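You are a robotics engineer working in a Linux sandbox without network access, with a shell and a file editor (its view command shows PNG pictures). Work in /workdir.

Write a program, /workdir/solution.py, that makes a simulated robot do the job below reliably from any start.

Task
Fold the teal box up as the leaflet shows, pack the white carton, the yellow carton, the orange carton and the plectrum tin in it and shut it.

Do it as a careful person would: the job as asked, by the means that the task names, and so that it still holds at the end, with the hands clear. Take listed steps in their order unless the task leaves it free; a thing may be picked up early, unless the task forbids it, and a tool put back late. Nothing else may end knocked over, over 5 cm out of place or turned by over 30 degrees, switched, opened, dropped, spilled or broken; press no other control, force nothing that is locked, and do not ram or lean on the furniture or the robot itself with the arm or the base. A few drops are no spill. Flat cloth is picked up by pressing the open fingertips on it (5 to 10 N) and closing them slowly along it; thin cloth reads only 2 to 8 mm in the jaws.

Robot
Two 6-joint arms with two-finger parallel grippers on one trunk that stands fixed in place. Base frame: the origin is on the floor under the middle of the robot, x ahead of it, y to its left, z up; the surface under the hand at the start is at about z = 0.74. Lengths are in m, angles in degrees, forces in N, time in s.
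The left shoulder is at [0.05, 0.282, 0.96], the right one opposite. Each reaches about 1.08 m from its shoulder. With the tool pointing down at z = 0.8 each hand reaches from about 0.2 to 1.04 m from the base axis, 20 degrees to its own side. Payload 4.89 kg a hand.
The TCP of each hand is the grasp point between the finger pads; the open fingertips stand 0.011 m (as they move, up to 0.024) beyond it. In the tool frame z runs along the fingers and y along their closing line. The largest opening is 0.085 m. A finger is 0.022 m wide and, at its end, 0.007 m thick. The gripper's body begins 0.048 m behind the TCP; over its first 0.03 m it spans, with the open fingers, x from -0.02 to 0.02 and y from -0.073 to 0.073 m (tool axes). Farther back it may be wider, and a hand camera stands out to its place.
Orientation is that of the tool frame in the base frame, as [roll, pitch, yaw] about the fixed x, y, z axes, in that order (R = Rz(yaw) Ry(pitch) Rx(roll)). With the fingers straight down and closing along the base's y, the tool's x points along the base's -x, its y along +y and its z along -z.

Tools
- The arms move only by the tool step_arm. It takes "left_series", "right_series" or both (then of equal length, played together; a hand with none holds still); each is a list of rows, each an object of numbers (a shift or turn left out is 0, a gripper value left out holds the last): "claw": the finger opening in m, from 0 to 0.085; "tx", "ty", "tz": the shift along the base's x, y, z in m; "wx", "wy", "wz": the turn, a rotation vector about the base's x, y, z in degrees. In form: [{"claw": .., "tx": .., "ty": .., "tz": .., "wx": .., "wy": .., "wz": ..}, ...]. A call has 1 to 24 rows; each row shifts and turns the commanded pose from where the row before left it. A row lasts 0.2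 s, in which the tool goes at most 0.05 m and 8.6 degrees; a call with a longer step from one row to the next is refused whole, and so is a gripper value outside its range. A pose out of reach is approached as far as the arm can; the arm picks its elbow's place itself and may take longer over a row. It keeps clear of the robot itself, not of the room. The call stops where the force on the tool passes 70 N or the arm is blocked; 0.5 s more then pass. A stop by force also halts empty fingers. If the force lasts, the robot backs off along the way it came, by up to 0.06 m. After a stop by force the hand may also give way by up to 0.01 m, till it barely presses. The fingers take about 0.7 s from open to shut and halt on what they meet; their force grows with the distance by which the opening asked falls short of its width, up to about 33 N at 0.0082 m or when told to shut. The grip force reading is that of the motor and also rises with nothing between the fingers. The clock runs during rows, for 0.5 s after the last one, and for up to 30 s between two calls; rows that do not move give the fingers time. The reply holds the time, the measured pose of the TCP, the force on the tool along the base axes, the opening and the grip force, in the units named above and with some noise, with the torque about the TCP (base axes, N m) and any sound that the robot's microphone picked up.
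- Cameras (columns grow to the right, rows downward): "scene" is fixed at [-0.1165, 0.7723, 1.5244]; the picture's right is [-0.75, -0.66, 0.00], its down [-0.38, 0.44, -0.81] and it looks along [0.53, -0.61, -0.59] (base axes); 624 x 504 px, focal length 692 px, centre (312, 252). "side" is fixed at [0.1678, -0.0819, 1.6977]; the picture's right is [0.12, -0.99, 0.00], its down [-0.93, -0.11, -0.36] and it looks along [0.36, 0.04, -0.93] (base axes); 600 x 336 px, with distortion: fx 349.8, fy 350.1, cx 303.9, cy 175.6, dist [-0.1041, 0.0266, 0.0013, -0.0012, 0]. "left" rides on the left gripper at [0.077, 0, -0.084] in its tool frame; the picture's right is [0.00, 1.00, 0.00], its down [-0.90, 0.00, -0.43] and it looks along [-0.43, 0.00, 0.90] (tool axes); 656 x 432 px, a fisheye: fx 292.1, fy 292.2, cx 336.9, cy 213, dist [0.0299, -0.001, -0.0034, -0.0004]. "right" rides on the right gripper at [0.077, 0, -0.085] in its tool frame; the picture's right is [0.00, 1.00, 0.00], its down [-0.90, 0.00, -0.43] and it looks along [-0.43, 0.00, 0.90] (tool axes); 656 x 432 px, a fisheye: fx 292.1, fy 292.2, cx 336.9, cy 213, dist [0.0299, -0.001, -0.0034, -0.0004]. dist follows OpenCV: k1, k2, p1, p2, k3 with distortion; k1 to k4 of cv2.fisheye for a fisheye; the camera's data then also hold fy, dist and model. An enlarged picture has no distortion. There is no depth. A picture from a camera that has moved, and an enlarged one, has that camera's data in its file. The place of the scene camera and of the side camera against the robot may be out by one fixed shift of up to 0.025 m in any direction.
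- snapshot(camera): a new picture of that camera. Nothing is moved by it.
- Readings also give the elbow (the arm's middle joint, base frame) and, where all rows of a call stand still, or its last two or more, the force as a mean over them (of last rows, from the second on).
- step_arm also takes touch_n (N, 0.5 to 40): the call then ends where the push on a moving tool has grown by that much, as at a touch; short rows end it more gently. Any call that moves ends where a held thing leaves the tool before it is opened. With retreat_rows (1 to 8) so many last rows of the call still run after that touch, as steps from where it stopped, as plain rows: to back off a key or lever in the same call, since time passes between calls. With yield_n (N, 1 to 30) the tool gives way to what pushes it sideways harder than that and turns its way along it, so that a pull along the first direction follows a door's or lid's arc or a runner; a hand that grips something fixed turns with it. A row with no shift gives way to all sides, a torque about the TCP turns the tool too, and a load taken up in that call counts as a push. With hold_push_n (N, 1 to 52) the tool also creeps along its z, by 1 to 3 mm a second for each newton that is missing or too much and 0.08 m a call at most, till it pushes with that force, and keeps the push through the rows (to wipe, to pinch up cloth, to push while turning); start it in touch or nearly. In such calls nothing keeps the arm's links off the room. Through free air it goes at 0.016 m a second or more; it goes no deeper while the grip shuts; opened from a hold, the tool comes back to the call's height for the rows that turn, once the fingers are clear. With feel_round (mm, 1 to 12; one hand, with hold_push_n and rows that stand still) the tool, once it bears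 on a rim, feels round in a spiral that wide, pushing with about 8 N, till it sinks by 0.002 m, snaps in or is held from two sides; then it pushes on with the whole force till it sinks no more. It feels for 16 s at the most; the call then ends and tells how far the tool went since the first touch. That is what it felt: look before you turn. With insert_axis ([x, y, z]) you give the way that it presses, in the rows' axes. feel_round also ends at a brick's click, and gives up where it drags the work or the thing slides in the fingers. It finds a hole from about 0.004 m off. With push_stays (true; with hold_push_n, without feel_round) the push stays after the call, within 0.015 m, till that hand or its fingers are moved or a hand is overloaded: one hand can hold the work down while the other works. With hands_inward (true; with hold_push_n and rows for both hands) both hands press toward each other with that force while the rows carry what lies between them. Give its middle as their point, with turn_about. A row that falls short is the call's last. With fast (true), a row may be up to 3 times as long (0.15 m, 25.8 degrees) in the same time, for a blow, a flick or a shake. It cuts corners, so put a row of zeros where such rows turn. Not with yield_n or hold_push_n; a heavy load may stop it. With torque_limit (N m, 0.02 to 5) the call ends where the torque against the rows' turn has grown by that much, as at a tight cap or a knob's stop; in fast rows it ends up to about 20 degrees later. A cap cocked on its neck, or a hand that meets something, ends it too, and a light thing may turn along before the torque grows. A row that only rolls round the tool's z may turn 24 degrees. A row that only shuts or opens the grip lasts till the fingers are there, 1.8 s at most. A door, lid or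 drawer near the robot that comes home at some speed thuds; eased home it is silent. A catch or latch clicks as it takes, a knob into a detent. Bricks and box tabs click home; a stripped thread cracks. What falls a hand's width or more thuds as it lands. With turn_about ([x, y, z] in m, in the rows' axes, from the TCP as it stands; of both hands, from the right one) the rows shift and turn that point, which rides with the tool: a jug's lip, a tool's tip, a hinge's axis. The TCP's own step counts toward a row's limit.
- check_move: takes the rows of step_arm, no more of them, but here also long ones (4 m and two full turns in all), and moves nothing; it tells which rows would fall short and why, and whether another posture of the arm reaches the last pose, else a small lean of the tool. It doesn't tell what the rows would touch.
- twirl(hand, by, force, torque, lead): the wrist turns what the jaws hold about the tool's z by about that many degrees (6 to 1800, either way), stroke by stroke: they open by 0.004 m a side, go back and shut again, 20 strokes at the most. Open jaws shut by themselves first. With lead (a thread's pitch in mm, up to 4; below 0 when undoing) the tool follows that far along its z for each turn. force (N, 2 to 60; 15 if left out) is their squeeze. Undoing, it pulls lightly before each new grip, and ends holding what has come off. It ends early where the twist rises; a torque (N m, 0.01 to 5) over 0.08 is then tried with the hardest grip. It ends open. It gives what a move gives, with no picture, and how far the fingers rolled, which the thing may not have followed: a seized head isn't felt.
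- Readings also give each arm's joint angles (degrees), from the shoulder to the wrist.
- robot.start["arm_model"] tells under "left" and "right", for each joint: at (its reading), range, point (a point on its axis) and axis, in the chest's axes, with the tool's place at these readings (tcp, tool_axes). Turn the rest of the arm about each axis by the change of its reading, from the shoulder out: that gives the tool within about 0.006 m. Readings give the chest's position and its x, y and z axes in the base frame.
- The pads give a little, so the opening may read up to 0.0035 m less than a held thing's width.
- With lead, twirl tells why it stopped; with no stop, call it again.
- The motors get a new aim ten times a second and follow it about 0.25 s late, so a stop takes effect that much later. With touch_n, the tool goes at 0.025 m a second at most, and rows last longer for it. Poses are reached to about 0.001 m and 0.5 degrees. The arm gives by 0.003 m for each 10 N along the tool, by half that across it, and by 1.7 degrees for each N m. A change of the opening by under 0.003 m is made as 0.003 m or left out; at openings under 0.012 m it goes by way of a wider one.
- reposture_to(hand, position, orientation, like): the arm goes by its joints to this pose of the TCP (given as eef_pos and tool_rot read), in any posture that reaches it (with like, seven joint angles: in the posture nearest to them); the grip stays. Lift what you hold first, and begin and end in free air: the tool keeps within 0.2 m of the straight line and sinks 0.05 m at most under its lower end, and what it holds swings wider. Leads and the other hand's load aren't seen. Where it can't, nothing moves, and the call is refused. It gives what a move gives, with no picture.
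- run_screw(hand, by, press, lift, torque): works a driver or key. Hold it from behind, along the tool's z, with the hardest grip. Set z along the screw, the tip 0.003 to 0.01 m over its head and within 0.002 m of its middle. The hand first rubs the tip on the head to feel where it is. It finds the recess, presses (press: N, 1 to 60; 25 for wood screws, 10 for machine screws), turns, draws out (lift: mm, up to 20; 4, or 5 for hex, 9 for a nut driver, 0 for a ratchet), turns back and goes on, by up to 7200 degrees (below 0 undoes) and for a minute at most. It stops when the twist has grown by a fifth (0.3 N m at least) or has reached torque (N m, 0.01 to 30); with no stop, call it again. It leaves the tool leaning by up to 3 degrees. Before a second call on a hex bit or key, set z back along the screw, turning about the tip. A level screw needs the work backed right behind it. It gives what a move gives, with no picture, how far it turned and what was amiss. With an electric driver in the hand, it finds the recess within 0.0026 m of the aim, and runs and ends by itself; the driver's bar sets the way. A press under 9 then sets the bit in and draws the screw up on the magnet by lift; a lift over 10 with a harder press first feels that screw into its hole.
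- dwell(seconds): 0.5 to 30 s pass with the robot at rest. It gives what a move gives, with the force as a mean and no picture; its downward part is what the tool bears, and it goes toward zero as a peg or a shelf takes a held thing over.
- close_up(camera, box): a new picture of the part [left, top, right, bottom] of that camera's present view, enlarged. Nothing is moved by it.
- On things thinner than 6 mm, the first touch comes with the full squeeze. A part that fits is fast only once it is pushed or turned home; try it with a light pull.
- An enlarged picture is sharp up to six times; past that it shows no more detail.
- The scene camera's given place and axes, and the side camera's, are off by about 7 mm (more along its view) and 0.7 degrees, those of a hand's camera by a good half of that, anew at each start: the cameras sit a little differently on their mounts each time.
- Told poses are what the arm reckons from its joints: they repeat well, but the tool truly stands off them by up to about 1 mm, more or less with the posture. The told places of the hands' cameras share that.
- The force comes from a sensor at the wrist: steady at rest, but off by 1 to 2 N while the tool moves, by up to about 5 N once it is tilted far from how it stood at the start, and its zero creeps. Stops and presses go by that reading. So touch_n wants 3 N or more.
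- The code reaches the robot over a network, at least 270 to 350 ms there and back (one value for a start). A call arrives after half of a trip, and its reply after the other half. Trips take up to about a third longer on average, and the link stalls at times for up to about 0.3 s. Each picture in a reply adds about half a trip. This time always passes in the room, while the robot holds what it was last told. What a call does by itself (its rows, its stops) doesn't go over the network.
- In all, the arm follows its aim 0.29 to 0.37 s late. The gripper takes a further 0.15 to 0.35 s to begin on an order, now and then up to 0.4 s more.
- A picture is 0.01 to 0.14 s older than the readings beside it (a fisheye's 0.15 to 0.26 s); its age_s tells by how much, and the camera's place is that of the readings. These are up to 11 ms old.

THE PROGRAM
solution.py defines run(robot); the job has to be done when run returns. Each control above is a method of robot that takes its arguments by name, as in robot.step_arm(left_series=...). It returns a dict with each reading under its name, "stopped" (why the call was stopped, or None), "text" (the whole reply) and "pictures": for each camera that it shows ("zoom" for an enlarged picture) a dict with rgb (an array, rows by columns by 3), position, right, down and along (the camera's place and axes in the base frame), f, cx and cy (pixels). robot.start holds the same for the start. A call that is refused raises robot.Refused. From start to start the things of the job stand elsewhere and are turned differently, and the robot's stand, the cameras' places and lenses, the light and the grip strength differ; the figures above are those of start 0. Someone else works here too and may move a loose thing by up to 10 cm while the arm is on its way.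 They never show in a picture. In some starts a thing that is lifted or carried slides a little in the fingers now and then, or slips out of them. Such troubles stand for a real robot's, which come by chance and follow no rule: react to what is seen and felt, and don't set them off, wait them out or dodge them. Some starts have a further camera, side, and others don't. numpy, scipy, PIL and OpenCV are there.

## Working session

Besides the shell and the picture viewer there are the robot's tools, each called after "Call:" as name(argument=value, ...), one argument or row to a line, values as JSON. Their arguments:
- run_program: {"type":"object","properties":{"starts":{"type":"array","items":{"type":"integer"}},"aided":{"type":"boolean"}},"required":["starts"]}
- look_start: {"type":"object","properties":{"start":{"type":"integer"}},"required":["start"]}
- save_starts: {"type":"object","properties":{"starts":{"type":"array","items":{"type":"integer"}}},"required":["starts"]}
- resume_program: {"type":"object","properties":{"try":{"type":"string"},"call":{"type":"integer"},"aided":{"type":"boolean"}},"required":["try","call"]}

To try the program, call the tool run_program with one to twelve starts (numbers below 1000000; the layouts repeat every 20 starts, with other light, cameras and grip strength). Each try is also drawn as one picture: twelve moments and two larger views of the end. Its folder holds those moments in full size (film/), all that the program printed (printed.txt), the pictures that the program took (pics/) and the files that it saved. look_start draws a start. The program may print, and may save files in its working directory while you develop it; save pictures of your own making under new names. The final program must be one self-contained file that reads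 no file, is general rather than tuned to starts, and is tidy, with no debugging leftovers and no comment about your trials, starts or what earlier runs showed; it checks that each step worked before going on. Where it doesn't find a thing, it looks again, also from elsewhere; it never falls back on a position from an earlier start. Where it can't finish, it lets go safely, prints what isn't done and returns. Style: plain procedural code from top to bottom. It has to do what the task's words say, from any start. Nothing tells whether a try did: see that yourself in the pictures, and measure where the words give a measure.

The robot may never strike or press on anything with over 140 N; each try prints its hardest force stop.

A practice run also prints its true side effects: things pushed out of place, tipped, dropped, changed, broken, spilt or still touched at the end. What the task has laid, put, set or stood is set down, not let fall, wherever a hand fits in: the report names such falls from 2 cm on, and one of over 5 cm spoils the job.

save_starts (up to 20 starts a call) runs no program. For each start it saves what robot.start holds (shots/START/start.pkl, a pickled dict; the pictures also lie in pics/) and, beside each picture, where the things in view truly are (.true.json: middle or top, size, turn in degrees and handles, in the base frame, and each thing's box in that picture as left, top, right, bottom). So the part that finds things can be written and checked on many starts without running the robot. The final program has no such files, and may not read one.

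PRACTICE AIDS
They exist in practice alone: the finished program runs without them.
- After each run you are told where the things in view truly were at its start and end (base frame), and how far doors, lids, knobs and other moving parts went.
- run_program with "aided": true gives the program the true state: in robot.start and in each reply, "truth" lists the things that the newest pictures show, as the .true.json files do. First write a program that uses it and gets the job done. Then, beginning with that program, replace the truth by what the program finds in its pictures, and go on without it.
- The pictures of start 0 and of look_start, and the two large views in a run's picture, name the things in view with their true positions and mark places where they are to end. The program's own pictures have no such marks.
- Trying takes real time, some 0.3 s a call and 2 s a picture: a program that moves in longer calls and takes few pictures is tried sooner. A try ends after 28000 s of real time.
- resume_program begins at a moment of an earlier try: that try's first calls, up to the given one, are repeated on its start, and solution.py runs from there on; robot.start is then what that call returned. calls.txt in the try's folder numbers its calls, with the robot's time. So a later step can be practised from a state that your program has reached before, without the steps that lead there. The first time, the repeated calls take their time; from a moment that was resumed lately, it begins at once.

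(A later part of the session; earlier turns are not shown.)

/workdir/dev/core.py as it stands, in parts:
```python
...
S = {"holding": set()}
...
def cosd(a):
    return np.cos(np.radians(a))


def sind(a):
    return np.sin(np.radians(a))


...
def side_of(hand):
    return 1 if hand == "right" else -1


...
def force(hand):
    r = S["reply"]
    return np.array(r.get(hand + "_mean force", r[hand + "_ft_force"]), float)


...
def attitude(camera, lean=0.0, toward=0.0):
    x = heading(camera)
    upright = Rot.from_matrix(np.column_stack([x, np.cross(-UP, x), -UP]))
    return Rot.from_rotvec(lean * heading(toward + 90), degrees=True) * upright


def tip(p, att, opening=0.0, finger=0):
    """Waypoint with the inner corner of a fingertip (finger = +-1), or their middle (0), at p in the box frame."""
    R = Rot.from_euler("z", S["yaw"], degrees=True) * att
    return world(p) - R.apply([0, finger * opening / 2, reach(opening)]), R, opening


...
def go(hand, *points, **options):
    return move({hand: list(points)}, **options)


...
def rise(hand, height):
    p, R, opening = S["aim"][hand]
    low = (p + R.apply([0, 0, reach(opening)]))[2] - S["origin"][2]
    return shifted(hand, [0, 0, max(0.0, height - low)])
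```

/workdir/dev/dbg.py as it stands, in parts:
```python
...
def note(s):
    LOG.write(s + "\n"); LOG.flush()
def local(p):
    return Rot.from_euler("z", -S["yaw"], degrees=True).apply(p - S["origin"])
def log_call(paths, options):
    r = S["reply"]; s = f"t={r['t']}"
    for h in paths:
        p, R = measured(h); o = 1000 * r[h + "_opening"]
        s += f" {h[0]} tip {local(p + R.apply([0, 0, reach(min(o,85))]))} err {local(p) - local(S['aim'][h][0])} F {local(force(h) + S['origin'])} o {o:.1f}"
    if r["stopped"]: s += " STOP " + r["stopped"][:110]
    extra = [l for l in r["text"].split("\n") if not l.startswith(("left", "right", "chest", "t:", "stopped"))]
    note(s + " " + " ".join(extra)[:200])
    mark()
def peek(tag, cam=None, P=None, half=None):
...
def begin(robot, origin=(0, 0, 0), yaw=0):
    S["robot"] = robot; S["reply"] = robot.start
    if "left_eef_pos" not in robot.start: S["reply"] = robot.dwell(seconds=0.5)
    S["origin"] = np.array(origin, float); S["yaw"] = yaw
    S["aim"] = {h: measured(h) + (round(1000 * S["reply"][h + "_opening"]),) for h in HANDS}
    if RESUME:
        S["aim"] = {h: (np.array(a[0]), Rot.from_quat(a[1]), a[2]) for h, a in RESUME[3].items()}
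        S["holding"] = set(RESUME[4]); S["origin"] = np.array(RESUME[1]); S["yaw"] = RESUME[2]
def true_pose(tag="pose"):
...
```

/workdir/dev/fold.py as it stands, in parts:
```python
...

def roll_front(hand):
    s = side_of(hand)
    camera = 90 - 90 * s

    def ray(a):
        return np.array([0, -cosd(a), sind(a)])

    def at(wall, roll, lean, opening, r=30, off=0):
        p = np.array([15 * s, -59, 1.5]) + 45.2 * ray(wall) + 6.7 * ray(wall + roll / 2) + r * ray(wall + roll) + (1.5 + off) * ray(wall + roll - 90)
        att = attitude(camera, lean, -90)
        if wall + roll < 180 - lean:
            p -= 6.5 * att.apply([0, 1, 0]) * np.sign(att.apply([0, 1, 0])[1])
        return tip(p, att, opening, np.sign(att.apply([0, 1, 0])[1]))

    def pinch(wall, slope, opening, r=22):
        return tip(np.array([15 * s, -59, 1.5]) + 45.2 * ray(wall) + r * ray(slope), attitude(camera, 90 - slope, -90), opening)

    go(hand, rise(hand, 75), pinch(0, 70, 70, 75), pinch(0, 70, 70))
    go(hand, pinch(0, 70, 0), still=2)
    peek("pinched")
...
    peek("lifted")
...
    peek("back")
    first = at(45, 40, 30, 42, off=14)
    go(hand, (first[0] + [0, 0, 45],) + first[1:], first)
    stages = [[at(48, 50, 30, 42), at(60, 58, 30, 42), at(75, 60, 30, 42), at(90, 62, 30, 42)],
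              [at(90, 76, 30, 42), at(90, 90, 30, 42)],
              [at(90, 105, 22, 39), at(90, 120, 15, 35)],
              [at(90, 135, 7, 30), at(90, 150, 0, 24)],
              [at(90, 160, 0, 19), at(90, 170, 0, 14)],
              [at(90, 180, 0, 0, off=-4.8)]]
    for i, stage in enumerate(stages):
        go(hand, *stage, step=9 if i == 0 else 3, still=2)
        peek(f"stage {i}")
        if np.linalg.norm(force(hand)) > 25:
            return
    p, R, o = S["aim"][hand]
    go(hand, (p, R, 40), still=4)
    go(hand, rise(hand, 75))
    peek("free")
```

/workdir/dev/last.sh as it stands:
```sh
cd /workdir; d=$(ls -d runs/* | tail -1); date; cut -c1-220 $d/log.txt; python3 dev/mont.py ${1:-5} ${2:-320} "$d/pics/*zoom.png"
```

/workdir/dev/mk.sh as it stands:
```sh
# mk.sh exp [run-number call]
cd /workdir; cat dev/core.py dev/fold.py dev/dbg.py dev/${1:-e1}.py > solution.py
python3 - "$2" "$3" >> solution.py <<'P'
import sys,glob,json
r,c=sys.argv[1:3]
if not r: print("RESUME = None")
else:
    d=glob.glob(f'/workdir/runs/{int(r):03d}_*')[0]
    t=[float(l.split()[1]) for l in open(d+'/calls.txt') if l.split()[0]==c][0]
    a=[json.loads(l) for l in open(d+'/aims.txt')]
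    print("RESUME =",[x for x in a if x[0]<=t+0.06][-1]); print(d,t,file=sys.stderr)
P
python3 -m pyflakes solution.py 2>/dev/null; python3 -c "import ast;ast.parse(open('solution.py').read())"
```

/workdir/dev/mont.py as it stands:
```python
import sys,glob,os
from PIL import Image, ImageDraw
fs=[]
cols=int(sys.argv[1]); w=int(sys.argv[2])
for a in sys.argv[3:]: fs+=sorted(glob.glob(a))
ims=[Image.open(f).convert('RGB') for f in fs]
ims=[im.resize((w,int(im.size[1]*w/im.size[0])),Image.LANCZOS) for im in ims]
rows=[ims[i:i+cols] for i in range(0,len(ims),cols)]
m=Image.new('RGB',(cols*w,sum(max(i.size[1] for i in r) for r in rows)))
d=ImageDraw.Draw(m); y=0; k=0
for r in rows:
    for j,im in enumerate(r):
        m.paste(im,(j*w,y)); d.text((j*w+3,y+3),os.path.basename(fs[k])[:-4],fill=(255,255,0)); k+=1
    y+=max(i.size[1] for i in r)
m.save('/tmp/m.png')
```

View /tmp/m.png

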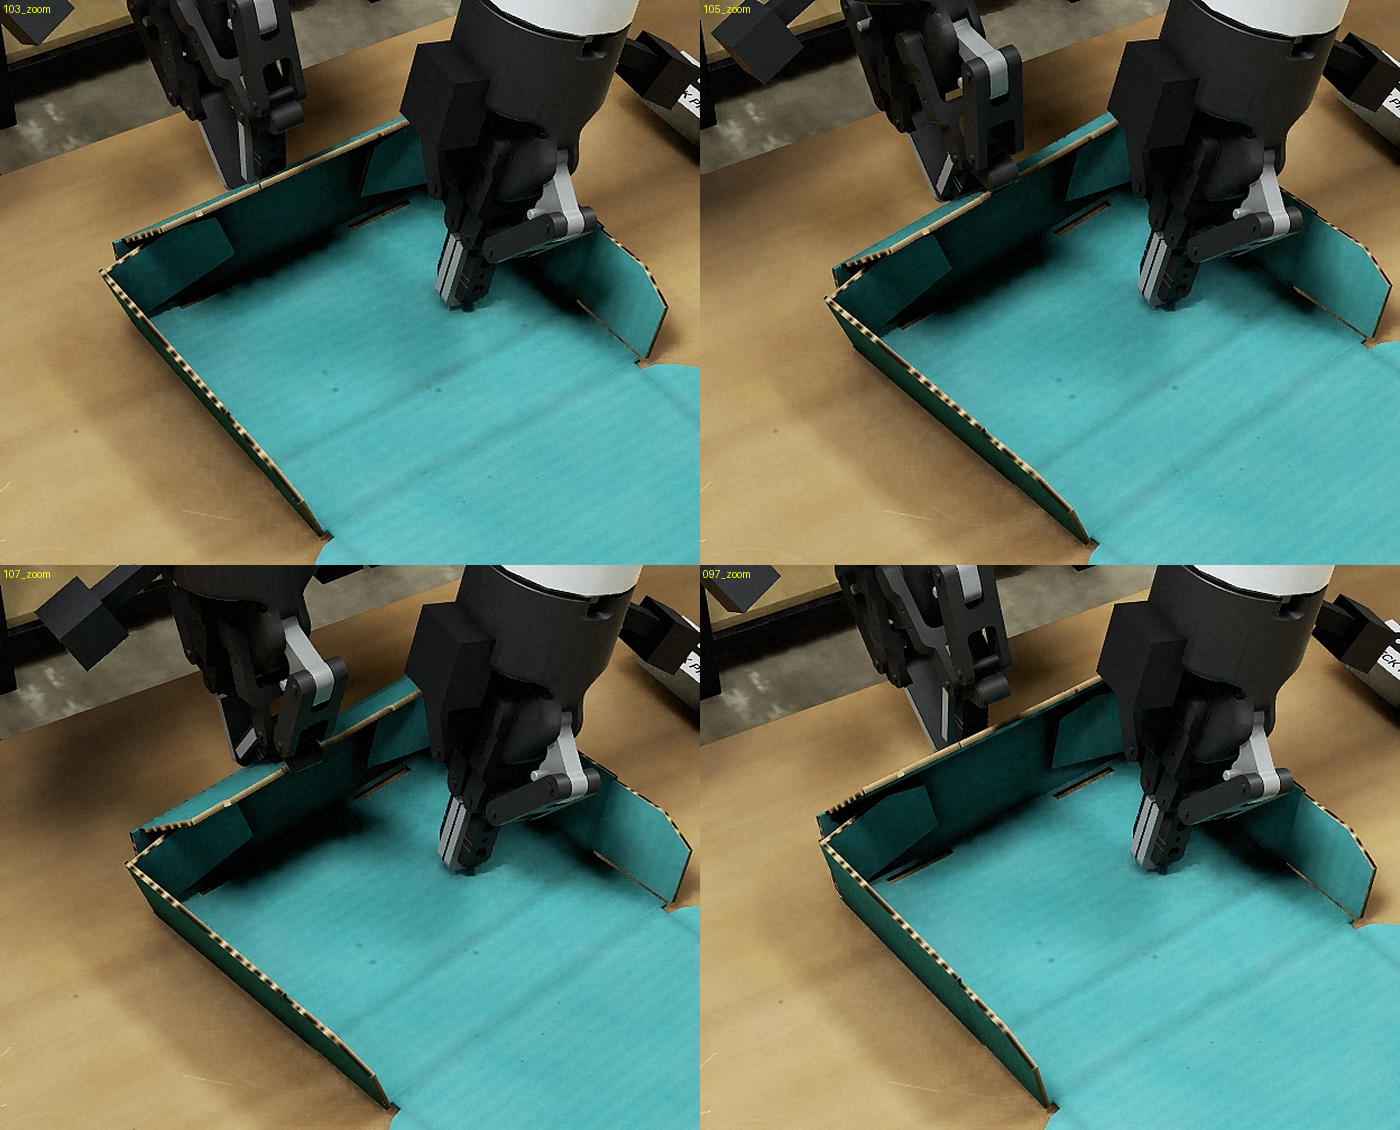

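```bash
cd /workdir; python3 - <<'E'
s=open('/workdir/dev/fold.py').read()
s=s[:s.index('def roll_front')]+'''def ray(a):
    return np.array([0, -cosd(a), sind(a)])


def raise_front(hand):
    s = side_of(hand)

    def pinch(wall, slope, opening, r=22):
        return tip(np.array([15 * s, -59, 1.5]) + 45.2 * ray(wall) + r * ray(slope), attitude(90 - 90 * s, 90 - slope, -90), opening)

    go(hand, rise(hand, 75), pinch(0, 70, 70, 75), pinch(0, 70, 70))
    go(hand, pinch(0, 70, 0), still=2)
    go(hand, *[pinch(a, 70 + 0.42 * a, 0) for a in np.linspace(0, 78, 7)[1:]], step=6)
    go(hand, pinch(62, 96, 0), pinch(45, 85, 0), pinch(45, 85, 70), pinch(45, 85, 70, 70), step=15)
    peek("back")


def nudge(p, normal, att):
    """Waypoint at which the rounded edge of the closed fingertips touches a surface at p."""
    across = att.apply([1, 0, 0])
    return tip(p + 5 * normal + 6 * across * np.clip(6 * across @ normal, -1, 1) + att.apply([0, 0, 5]), att)


def roll_front(hand):
    s = side_of(hand)

    def at(wall, roll, lean=0, r=28, off=0):
        normal = ray(wall + roll - 90)
        p = np.array([24 * s, -59, 1.5]) + 45.2 * ray(wall) + 6.7 * ray(wall + roll / 2) + r * ray(wall + roll) + (1.5 + off) * normal
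        return nudge(p, normal, attitude(-90, lean, -90))

    first = at(40, 40, 12, 22, off=12)
    go(hand, (first[0] + [0, 0, 45],) + first[1:], first)
    stages = [[at(45, 48, 12, 22), at(60, 55, 8, 22), at(75, 58, 4, 24), at(90, 60, 0, 26)],
              [at(90, 75), at(90, 90)],
              [at(90, 105), at(90, 120)],
              [at(90, 135), at(90, 150)],
              [at(90, 160, -2), at(90, 170, -4, 30)],
              [at(90, 180, -5, 32)], [at(90, 180, -5, 32, -3)]]
    for i, stage in enumerate(stages):
        go(hand, *stage, step=9 if i == 0 else 4)
        peek(f"stage {i}")
        if np.linalg.norm(force(hand)) > 25:
            return
    go(hand, at(90, 180, -5, 32, 25), step=10)
    peek("off")
'''
open('/workdir/dev/fold.py','w').write(s)
E
grep -n " 1\(59\|60\)\.[0-9] s" runs/024_start14/calls.txt
cat > dev/e2.py <<'E'
def run(robot):
    begin(robot)
    roll_front("right")
E
sh dev/mk.sh e2 24 69
```

```text
68:68 159.6 s step_arm
69:69 160.0 s close_up/workdir/runs/024_start14 160.0
```

Call:
resume_program(
  try="runs/024_start14",
  call=69,
  aided=true,
)

```text
start 14: the program ran to its end; ended at 182 s after 14 calls; force stops 0; side effects: po box is still touched; po box inner is still touched; picture: runs/025_start14/film.png
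truly, at the start (base frame, m): teal box middle [0.545, 0.079, 0.741], turned -90.0 degrees; white carton middle [0.551, 0.324, 0.75], turned 2.0 degrees; teal box inside top [0.546, 0.079, 0.743], turned -90.0 degrees; yellow carton middle [0.644, 0.361, 0.75], turned -96.0 degrees; orange carton middle [0.617, -0.242, 0.75], turned 21.0 degrees; plectrum tin middle [0.573, -0.141, 0.748], turned -16.0 degrees; teal box left side middle [0.545, 0.194, 0.741], turned to 0.0 degrees (shut 90.0, open 0.0); teal box left back ear middle [0.626, 0.193, 0.741], turned to 0.0 degrees (shut 90.0, open 0.0); teal box left front ear middle [0.461, 0.194, 0.741], turned to -0.0 degrees (shut 90.0, open 0.0); teal box left lid wing middle [0.706, 0.182, 0.741], turned to 0.0 degrees (shut 90.0, open 0.0); teal box right back ear middle [0.625, -0.035, 0.741], turned to 0.0 degrees (shut 90.0, open 0.0); teal box right lid wing middle [0.705, -0.025, 0.741], turned to 0.0 degrees (shut 90.0, open 0.0); teal box right side middle [0.544, -0.035, 0.741], turned to 0.0 degrees (shut 90.0, open 0.0); teal box back wall middle [0.626, 0.079, 0.741], turned to -0.0 degrees (shut 90.0, open 0.0); teal box front wall middle [0.463, 0.08, 0.741], turned to -0.0 degrees (shut 90.0, open 0.0); teal box right front ear middle [0.46, -0.034, 0.741], turned to -0.0 degrees (shut 90.0, open 0.0)
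truly, at the end (base frame, m): teal box middle [0.576, 0.081, 0.741], turned -85.0 degrees; white carton middle [0.551, 0.324, 0.75], turned 2.0 degrees; teal box inside top [0.578, 0.081, 0.743], turned -85.0 degrees; yellow carton middle [0.644, 0.361, 0.75], turned -96.0 degrees; orange carton middle [0.617, -0.242, 0.75], turned 21.0 degrees; plectrum tin middle [0.573, -0.141, 0.748], turned -16.0 degrees; teal box inner wall middle [0.532, 0.077, 0.765], turned to 60.2 degrees (shut 90.0, open 0.0); teal box wall top middle [0.52, 0.076, 0.786], turned to 97.8 degrees (shut 90.0, open 0.0); teal box front wall middle [0.517, 0.076, 0.764], turned to 88.6 degrees (shut 90.0, open 0.0); teal box left side middle [0.568, 0.172, 0.764], turned to 91.4 degrees (shut 90.0, open 0.0); teal box right front ear middle [0.526, 0.014, 0.763], turned to 89.6 degrees (shut 90.0, open 0.0); teal box left front ear middle [0.515, 0.138, 0.763], turned to 89.6 degrees (shut 90.0, open 0.0); teal box left back ear middle [0.649, 0.179, 0.764], turned to -0.6 degrees (shut 90.0, open 0.0); teal box right side middle [0.584, -0.01, 0.764], turned to 91.3 degrees (shut 90.0, open 0.0); teal box back wall middle [0.657, 0.088, 0.742], turned to 0.1 degrees (shut 90.0, open 0.0); teal box right back ear middle [0.665, -0.003, 0.764], turned to -0.6 degrees (shut 90.0, open 0.0)
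truly, parts that move: teal box left side turns from 90 (shut) to 0 (open) degrees: 0 at the start, 0 to 140.4 on the way, 91.4 at the end; teal box left back ear turns from 90 (shut) to 0 (open) degrees: 0 at the start, -12.5 to 0 on the way, -0.6 at the end; teal box left front ear turns from 90 (shut) to 0 (open) degrees: -0 at the start, -12.6 to 154.6 on the way, 89.6 at the end; teal box left lid wing turns from 90 (shut) to 0 (open) degrees: 0 at the start, 0 to 0 on the way, 0 at the end; teal box right back ear turns from 90 (shut) to 0 (open) degrees: 0 at the start, -13.4 to 0 on the way, -0.6 at the end; teal box right lid wing turns from 90 (shut) to 0 (open) degrees: 0 at the start, 0 to 0 on the way, 0 at the end; teal box right side turns from 90 (shut) to 0 (open) degrees: 0 at the start, 0 to 140.8 on the way, 91.3 at the end; teal box back wall turns from 90 (shut) to 0 (open) degrees: -0 at the start, -0 to 0.1 on the way, 0.1 at the end
```

```bash
cd /workdir; sh dev/last.sh 4 400
```

```text
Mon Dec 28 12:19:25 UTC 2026
t=164.1 r tip [  23.7 -123.4   48.4] err [-0.2  0.3 -0.4] F [-0.2 -0.8  0.1] o 0.0 
t=167.6 r tip [ 24.2 -42.3  67.2] err [0.3 0.  1.1] F [ 0.2 -4.6  2.3] o 0.0 
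  <stage 0> ([0.583, 0.084, 0.741], -82.0, 0) IW=19.1 LS=78.7 WT=61.3 FW=68.9 LFE=84.2 RFE=84.0 LBE=-0.6 RS=78.3
t=171.3 r tip [ 23.3 -25.4  55.4] err [-0.5  0.6  2.4] F [-1.5 -2.6  5.1] o 0.0 
  <stage 1> ([0.583, 0.083, 0.741], -82.0, 0) IW=25.6 LS=83.0 WT=69.9 FW=76.9 RFE=95.8 LFE=95.6 LBE=-0.6 RS=82.9 RBE=-0.6
t=174.1 r tip [ 23.1 -17.9  41.7] err [-0.7  1.7  5. ] F [-2.2 -0.1 10.1] o 0.0 
  <stage 2> ([0.583, 0.083, 0.741], -82.0, 0) IW=25.2 WT=91.2 LS=91.6 FW=85.2 RFE=92.9 LFE=93.2 LBE=-0.6 RS=91.5 RBE=-0.6
t=176.9 r tip [ 23.5 -21.7  26.8] err [-0.4  4.9  4.4] F [-0.5  7.2  8.4] o 0.0 
  <stage 3> ([0.583, 0.083, 0.741], -82.0, 0) WT=98.4 IW=59.2 FW=88.6 LS=91.4 RFE=89.6 LFE=89.6 LBE=-0.6 RS=91.3 RBE=-0.6
t=179.3 r tip [ 23.3 -25.6  24. ] err [-0.6  8.9 10.6] F [ 0.2 16.8 17.8] o 0.0 
  <stage 4> ([0.579, 0.082, 0.741], -84.0, 0) WT=98.1 IW=59.7 FW=88.6 LS=91.4 RFE=89.6 LFE=89.6 LBE=-0.6 RS=91.3 RBE=-0.6
t=181.5 r tip [ 23.1 -28.7  22.6] err [-0.7 10.8 13.5] F [-1.  20.4 21.6] o 0.0 
  <stage 5> ([0.576, 0.081, 0.741], -85.0, 0) IW=60.1 WT=97.8 FW=88.6 LS=91.4 RFE=89.6 LFE=89.6 LBE=-0.6 RS=91.3 RBE=-0.6
```

View /tmp/m.png

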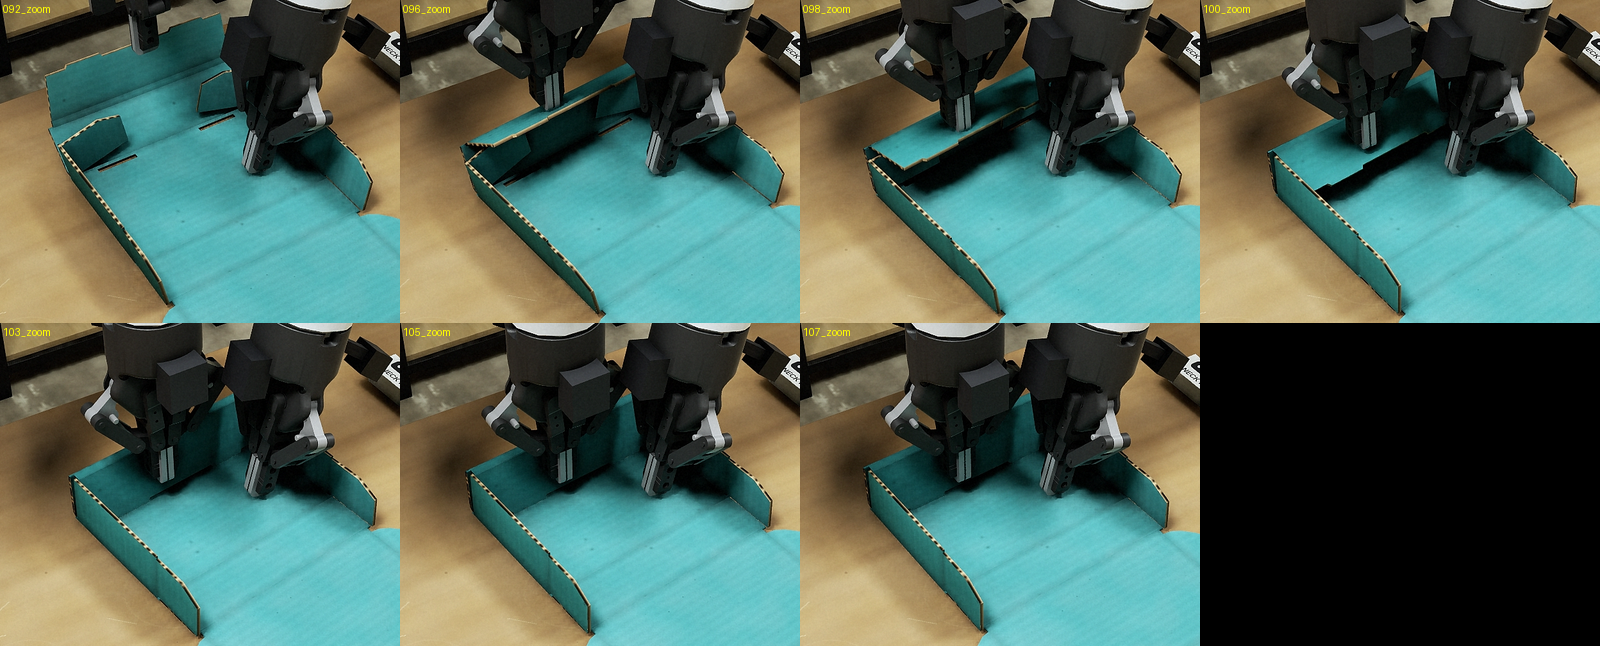

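```bash
cd /workdir; python3 - <<'E'
s=open('/workdir/dev/dbg.py').read()
s=s.replace('''    if r["stopped"]: s +=''','''    for h in S["holding"] - set(paths): s += f" | hold {local(force(h) + S['origin'])}"
    if r["stopped"]: s +=''')
open('/workdir/dev/dbg.py','w').write(s)
E
grep -n " 17[45]\.[0-9] s" runs/025_start14/calls.txt
cat > dev/e2.py <<'E'
def run(robot):
    begin(robot)
    true_pose()
    hand = "right"
    x = local(S["aim"][hand][0])[0]
    def at(v, z, lean=0):
        return tip([x, -59 + v + 11, z], attitude(-90, lean, -90))
    for pts in ([at(27, 31), at(22, 25), at(17, 22)], [at(13, 22)], [at(10, 23)], [at(7, 24)], [at(5, 24)], [at(5, 20)], [at(5, 16)], [at(20, 16)]):
        go(hand, *pts, step=3)
        peek("x")
        if np.linalg.norm(force(hand)) > 28: return
E
sh dev/mk.sh e2 25 78
```

```text
76:76 174.1 s step_arm
77:77 174.5 s close_up/workdir/runs/025_start14 176.9
```

```bash
cd /workdir; sh dev/mk.sh e2 25 77
```

```text
/workdir/runs/025_start14 174.5
```

Call:
resume_program(
  try="runs/025_start14",
  call=77,
  aided=true,
)

```text
start 14: the program ran to its end; ended at 194 s after 18 calls; force stops 0; side effects: po box is still touched; po box inner is still touched; picture: runs/026_start14/film.png
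truly, at the start (base frame, m): teal box middle [0.545, 0.079, 0.741], turned -90.0 degrees; white carton middle [0.551, 0.324, 0.75], turned 2.0 degrees; teal box inside top [0.546, 0.079, 0.743], turned -90.0 degrees; yellow carton middle [0.644, 0.361, 0.75], turned -96.0 degrees; orange carton middle [0.617, -0.242, 0.75], turned 21.0 degrees; plectrum tin middle [0.573, -0.141, 0.748], turned -16.0 degrees; teal box left side middle [0.545, 0.194, 0.741], turned to 0.0 degrees (shut 90.0, open 0.0); teal box left back ear middle [0.626, 0.193, 0.741], turned to 0.0 degrees (shut 90.0, open 0.0); teal box left front ear middle [0.461, 0.194, 0.741], turned to -0.0 degrees (shut 90.0, open 0.0); teal box left lid wing middle [0.706, 0.182, 0.741], turned to 0.0 degrees (shut 90.0, open 0.0); teal box right back ear middle [0.625, -0.035, 0.741], turned to 0.0 degrees (shut 90.0, open 0.0); teal box right lid wing middle [0.705, -0.025, 0.741], turned to 0.0 degrees (shut 90.0, open 0.0); teal box right side middle [0.544, -0.035, 0.741], turned to 0.0 degrees (shut 90.0, open 0.0); teal box back wall middle [0.626, 0.079, 0.741], turned to -0.0 degrees (shut 90.0, open 0.0); teal box front wall middle [0.463, 0.08, 0.741], turned to -0.0 degrees (shut 90.0, open 0.0); teal box right front ear middle [0.46, -0.034, 0.741], turned to -0.0 degrees (shut 90.0, open 0.0)
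truly, at the end (base frame, m): teal box middle [0.578, 0.081, 0.741], turned -84.0 degrees; white carton middle [0.551, 0.324, 0.75], turned 2.0 degrees; teal box inside top [0.58, 0.082, 0.743], turned -84.0 degrees; yellow carton middle [0.644, 0.361, 0.75], turned -96.0 degrees; orange carton middle [0.617, -0.242, 0.75], turned 21.0 degrees; plectrum tin middle [0.573, -0.141, 0.748], turned -16.0 degrees; teal box inner wall middle [0.537, 0.077, 0.768], turned to 58.7 degrees (shut 90.0, open 0.0); teal box wall top middle [0.521, 0.075, 0.787], turned to 89.2 degrees (shut 90.0, open 0.0); teal box left side middle [0.568, 0.172, 0.764], turned to 90.9 degrees (shut 90.0, open 0.0); teal box front wall middle [0.518, 0.075, 0.764], turned to 87.8 degrees (shut 90.0, open 0.0); teal box right front ear middle [0.529, 0.013, 0.764], turned to 89.5 degrees (shut 90.0, open 0.0); teal box left front ear middle [0.516, 0.138, 0.764], turned to 89.5 degrees (shut 90.0, open 0.0); teal box right side middle [0.588, -0.009, 0.764], turned to 90.9 degrees (shut 90.0, open 0.0); teal box left back ear middle [0.649, 0.181, 0.764], turned to -0.6 degrees (shut 90.0, open 0.0); teal box back wall middle [0.659, 0.09, 0.742], turned to 0.1 degrees (shut 90.0, open 0.0); teal box right back ear middle [0.668, -0.001, 0.764], turned to -0.6 degrees (shut 90.0, open 0.0)
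truly, parts that move: teal box left side turns from 90 (shut) to 0 (open) degrees: 0 at the start, 0 to 91.6 on the way, 90.9 at the end; teal box left back ear turns from 90 (shut) to 0 (open) degrees: 0 at the start, -0.6 to 0 on the way, -0.6 at the end; teal box left front ear turns from 90 (shut) to 0 (open) degrees: -0 at the start, -0 to 95.6 on the way, 89.5 at the end; teal box left lid wing turns from 90 (shut) to 0 (open) degrees: 0 at the start, 0 to 0 on the way, 0 at the end; teal box right back ear turns from 90 (shut) to 0 (open) degrees: 0 at the start, -0.6 to 0 on the way, -0.6 at the end; teal box right lid wing turns from 90 (shut) to 0 (open) degrees: 0 at the start, 0 to 0 on the way, 0 at the end; teal box right side turns from 90 (shut) to 0 (open) degrees: 0 at the start, 0 to 91.5 on the way, 90.9 at the end; teal box back wall turns from 90 (shut) to 0 (open) degrees: -0 at the start, -0 to 0.1 on the way, 0.1 at the end
```

```bash
cd /workdir; sh dev/last.sh 5 320
```

```text
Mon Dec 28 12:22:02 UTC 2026
  <pose> ([0.583, 0.083, 0.741], -82.0, 0) IW=25.2 WT=91.5 LS=91.5 FW=85.3 RFE=91.7 LFE=92.0 LBE=-0.6 RS=91.4 RBE=-0.6
t=178.6 r tip [ 21.  -27.3  23.7] err [-0.1  3.4  1.7] F [-1.2  6.3  2.5] o 0.0 | hold [-4.3  6.5 30.2] 
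  <x> ([0.582, 0.083, 0.741], -82.0, 0) IW=58.5 WT=91.0 LS=91.5 FW=88.0 RFE=89.5 LFE=89.5 LBE=-0.6 RS=91.4 RBE=-0.6
t=180.8 r tip [ 21.4 -31.5  22.6] err [0.3 3.1 0.6] F [-0.4  6.5  0.2] o 0.0 | hold [-3.4  4.6 30.5] 
  <x> ([0.582, 0.082, 0.741], -82.0, 0) IW=63.5 WT=91.8 FW=88.4 LS=91.4 RFE=89.5 LFE=89.5 LBE=-0.6 RS=91.4 RBE=-0.6
t=182.8 r tip [ 21.9 -34.8  23.2] err [0.7 2.8 0.2] F [0.5 6.7 0.1] o 0.0 | hold [-3.   3.7 30.6] 
  <x> ([0.581, 0.082, 0.741], -83.0, 0) WT=92.3 IW=67.8 FW=88.6 LS=91.4 RFE=89.6 LFE=89.6 LBE=-0.6 RS=91.3 RBE=-0.6
t=184.8 r tip [ 21.6 -36.8  24.5] err [0.4 3.7 0.5] F [-0.4  8.5  0.2] o 0.0 | hold [-2.1  1.5 31.5] 
  <x> ([0.58, 0.082, 0.741], -83.0, 0) WT=92.3 IW=67.9 FW=88.6 LS=91.4 RFE=89.6 LFE=89.6 LBE=-0.6 RS=91.3 RBE=-0.6
t=186.7 r tip [ 21.3 -38.4  24.8] err [0.2 4.1 0.8] F [-0.8 10.2  0.1] o 0.0 | hold [-1.7 -0.7 32.2] 
  <x> ([0.578, 0.082, 0.741], -84.0, 0) WT=92.2 IW=67.9 FW=88.6 LS=91.4 RFE=89.6 LFE=89.6 LBE=-0.6 RS=91.3 RBE=-0.6
t=188.8 r tip [ 21.4 -38.8  23.9] err [0.3 3.8 3.9] F [-0.2  6.6  6.7] o 0.0 | hold [-1.2 -0.5 32.3] 
  <x> ([0.578, 0.081, 0.741], -84.0, 0) WT=92.2 IW=68.0 FW=88.6 LS=91.3 RFE=89.6 LFE=89.6 LBE=-0.6 RS=91.3 RBE=-0.6
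t=190.9 r tip [ 21.2 -37.7  21.5] err [0.1 4.9 5.5] F [0.7 8.8 9.3] o 0.0 | hold [-1.4 -0.7 32. ] 
  <x> ([0.578, 0.081, 0.741], -84.0, 0) IW=68.0 WT=92.2 FW=88.6 LS=91.3 RFE=89.6 LFE=89.6 LBE=-0.6 RS=91.2 RBE=-0.6
t=193.5 r tip [ 21.6 -27.1  16.3] err [0.4 0.7 0.3] F [0.3 0.6 1.6] o 0.0 | hold [-0.8 -0.9 31.6] 
  <x> ([0.578, 0.081, 0.741], -84.0, 0) IW=58.7 WT=89.3 LS=90.9 FW=87.8 RFE=89.5 LFE=89.5 RS=91.0 LBE=-0.6 RBE=-0.6
```

```bash
cd /workdir; tail -3 runs/026_start14/calls.txt
cat > dev/e2.py <<'E'
def run(robot):
    begin(robot)
    true_pose()
    hand = "right"
    def at(v, z, lean=0):
        return tip([21, -59 + v + 11, z], attitude(-90, lean, -90))
    go(hand, at(35, 22), at(50, 40), at(52, 75), step=10)
    peek("rest")
    def sq(v, z, lean=0):
        # inner finger at v, outer finger just outside the wall
        att = attitude(0, lean, -90)
        return tip([15, -59 + v, z], att, (v + 2) / cosd(lean), np.sign(att.apply([0, 1, 0])[1]))
    first = tip([15, -59 + 38, 75], attitude(0, 20, -90), 62, np.sign(attitude(0).apply([0, 1, 0])[1]))
    go(hand, first)
    for pts in ([sq(38, 50, 25)], [sq(36, 36, 18), sq(31, 26, 10)], [sq(25, 18, 3), sq(19, 14)], [sq(14, 14)], [sq(10, 14)], [tip([15, -55.7, 14], attitude(0), 0)]):
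        go(hand, *pts, step=4, still=2)
        peek("x")
        note(f"grip {S['reply']['right_gripper_force']}")
        if np.linalg.norm(force(hand)) > 28: return
    go(hand, tip([15, -55.7, 14], attitude(0), 30), still=3)
    peek("open")
E
sh dev/mk.sh e2 26 95
```

```text
93 191.3 s close_up
94 193.5 s step_arm
95 194.0 s close_up/workdir/runs/026_start14 194.0
```

Call:
resume_program(
  try="runs/026_start14",
  call=95,
  aided=true,
)

```text
start 14: the program ran to its end; ended at 222 s after 19 calls; force stops 0; side effects: po box is still touched; po box inner is still touched; picture: runs/027_start14/film.png
truly, at the start (base frame, m): teal box middle [0.545, 0.079, 0.741], turned -90.0 degrees; white carton middle [0.551, 0.324, 0.75], turned 2.0 degrees; teal box inside top [0.546, 0.079, 0.743], turned -90.0 degrees; yellow carton middle [0.644, 0.361, 0.75], turned -96.0 degrees; orange carton middle [0.617, -0.242, 0.75], turned 21.0 degrees; plectrum tin middle [0.573, -0.141, 0.748], turned -16.0 degrees; teal box left side middle [0.545, 0.194, 0.741], turned to 0.0 degrees (shut 90.0, open 0.0); teal box left back ear middle [0.626, 0.193, 0.741], turned to 0.0 degrees (shut 90.0, open 0.0); teal box left front ear middle [0.461, 0.194, 0.741], turned to -0.0 degrees (shut 90.0, open 0.0); teal box left lid wing middle [0.706, 0.182, 0.741], turned to 0.0 degrees (shut 90.0, open 0.0); teal box right back ear middle [0.625, -0.035, 0.741], turned to 0.0 degrees (shut 90.0, open 0.0); teal box right lid wing middle [0.705, -0.025, 0.741], turned to 0.0 degrees (shut 90.0, open 0.0); teal box right side middle [0.544, -0.035, 0.741], turned to 0.0 degrees (shut 90.0, open 0.0); teal box back wall middle [0.626, 0.079, 0.741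], turned to -0.0 degrees (shut 90.0, open 0.0); teal box front wall middle [0.463, 0.08, 0.741], turned to -0.0 degrees (shut 90.0, open 0.0); teal box right front ear middle [0.46, -0.034, 0.741], turned to -0.0 degrees (shut 90.0, open 0.0)
truly, at the end (base frame, m): teal box middle [0.579, 0.081, 0.741], turned -84.0 degrees; white carton middle [0.551, 0.324, 0.75], turned 2.0 degrees; teal box inside top [0.58, 0.081, 0.743], turned -84.0 degrees; yellow carton middle [0.644, 0.361, 0.75], turned -96.0 degrees; orange carton middle [0.617, -0.242, 0.75], turned 21.0 degrees; plectrum tin middle [0.573, -0.141, 0.748], turned -16.0 degrees; teal box front wall middle [0.498, 0.072, 0.746], turned to 10.6 degrees (shut 90.0, open 0.0); teal box inner wall middle [0.479, 0.07, 0.777], turned to 40.0 degrees (shut 90.0, open 0.0); teal box left side middle [0.569, 0.175, 0.764], turned to 82.1 degrees (shut 90.0, open 0.0); teal box right front ear middle [0.527, 0.008, 0.768], turned to 83.7 degrees (shut 90.0, open 0.0); teal box wall top middle [0.474, 0.07, 0.753], turned to 54.1 degrees (shut 90.0, open 0.0); teal box left front ear middle [0.513, 0.141, 0.768], turned to 84.2 degrees (shut 90.0, open 0.0); teal box left back ear middle [0.649, 0.183, 0.764], turned to -0.6 degrees (shut 90.0, open 0.0); teal box back wall middle [0.66, 0.089, 0.742], turned to 0.0 degrees (shut 90.0, open 0.0); teal box right side middle [0.589, -0.013, 0.764], turned to 82.2 degrees (shut 90.0, open 0.0); teal box lid middle [0.736, 0.097, 0.742], turned to -0.0 degrees (shut 90.0, open 0.0)
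truly, parts that move: teal box left side turns from 90 (shut) to 0 (open) degrees: 0 at the start, 0 to 91.6 on the way, 82.1 at the end; teal box left back ear turns from 90 (shut) to 0 (open) degrees: 0 at the start, -0.6 to 0 on the way, -0.6 at the end; teal box left front ear turns from 90 (shut) to 0 (open) degrees: -0 at the start, -0 to 84.3 on the way, 84.2 at the end; teal box left lid wing turns from 90 (shut) to 0 (open) degrees: 0 at the start, 0 to 0 on the way, 0 at the end; teal box right back ear turns from 90 (shut) to 0 (open) degrees: 0 at the start, -0.6 to 0 on the way, -0.6 at the end; teal box right lid wing turns from 90 (shut) to 0 (open) degrees: 0 at the start, 0 to 0 on the way, 0 at the end; teal box right side turns from 90 (shut) to 0 (open) degrees: 0 at the start, 0 to 91.5 on the way, 82.2 at the end; teal box back wall turns from 90 (shut) to 0 (open) degrees: -0 at the start, -0 to 0.1 on the way, 0 at the end
```

```bash
cd /workdir; sh dev/last.sh 5 320
```

```text
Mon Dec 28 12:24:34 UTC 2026
  <pose> ([0.578, 0.081, 0.741], -84.0, 0) IW=58.7 WT=89.2 LS=90.9 FW=87.8 RS=90.9 LBE=-0.6 RBE=-0.6
t=198.6 r tip [26.7 -1.3 54.1] err [  3.7  -5.1 -21. ] F [  1.8  -5.7 -40.4] o 0.0 | hold [-2.3  6.  40. ] 
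  <rest> ([0.579, 0.081, 0.742], -84.0, 0) LS=82.1 IW=38.6 LBE=-0.6 LFE=84.3 RFE=83.7 RS=82.2 FW=51.1 WT=54.1 RBE=-0.6
t=202.7 r tip [ 14.7 -49.8  64.1] err [-0.3  0.4 -0.3] F [-1.   0.   0.6] o 61.9 | hold [-1.7  2.8 29.1] 
t=205.3 r tip [ 14.8 -41.5  40.8] err [-0.1 -0.5  0.2] F [-0.9 -1.1  2. ] o 43.9 | hold [-1.6  2.7 29.2] 
  <x> ([0.579, 0.081, 0.741], -84.0, 0) LS=82.1 IW=39.3 RFE=83.7 FW=13.6 WT=54.5 LFE=84.2 LBE=-0.6 RS=82.2
grip 0.1
t=208.4 r tip [ 14.9 -44.6  23. ] err [ 0.  0. -0.] F [-0.8 -0.7  1.6] o 33.1 | hold [-1.6  2.5 29.4] 
  <x> ([0.579, 0.081, 0.741], -84.0, 0) LS=82.1 IW=44.2 FW=12.8 RFE=83.7 WT=61.9 LFE=84.2 LBE=-0.6 RS=82.2
grip 0.0
t=211.1 r tip [ 15.2 -50.8  14.6] err [ 0.3 -0.2  0.6] F [-0.5  0.3  1.3] o 20.8 | hold [-1.5  2.5 29.3] 
  <x> ([0.579, 0.081, 0.741], -84.0, 0) IW=46.1 FW=13.9 LS=82.1 RFE=83.7 WT=64.6 LFE=84.2 LBE=-0.6 RS=82.2
grip 0.1
t=213.4 r tip [ 15.3 -53.1  14.1] err [ 0.3 -0.1  0.1] F [-0.5  0.7  1.6] o 15.6 | hold [-1.5  2.4 29.3] 
  <x> ([0.579, 0.081, 0.741], -84.0, 0) IW=45.9 FW=13.7 LS=82.1 RFE=83.7 WT=63.9 LFE=84.2 LBE=-0.6 RS=82.2
grip 0.0
t=215.7 r tip [ 15.2 -55.1  14.4] err [ 0.2 -0.1  0.4] F [-0.2  0.7  1.3] o 11.5 | hold [-1.5  2.4 29.4] 
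  <x> ([0.579, 0.081, 0.741], -84.0, 0) IW=45.2 FW=14.0 LS=82.1 RFE=83.7 WT=62.8 LFE=84.2 LBE=-0.6 RS=82.2
grip 0.2
t=218.3 r tip [ 15.2 -55.4  14.4] err [0.3 0.3 0.4] F [-0.   0.7  1.4] o 0.0 | hold [-1.5  2.3 29.4] 
  <x> ([0.579, 0.081, 0.741], -84.0, 0) IW=44.3 FW=17.8 LS=82.1 RFE=83.7 WT=62.2 LFE=84.2 LBE=-0.6 RS=82.2
grip 35.4
t=221.1 r tip [ 15.4 -55.7  14.4] err [0.5 0.1 0.4] F [-0.2  0.7  1.4] o 30.0 | hold [-1.4  2.2 29.4] 
  <open> ([0.579, 0.081, 0.741], -84.0, 0) FW=10.6 IW=40.0 LS=82.1 RFE=83.7 WT=54.1 LFE=84.2 LBE=-0.6 RS=82.2
```

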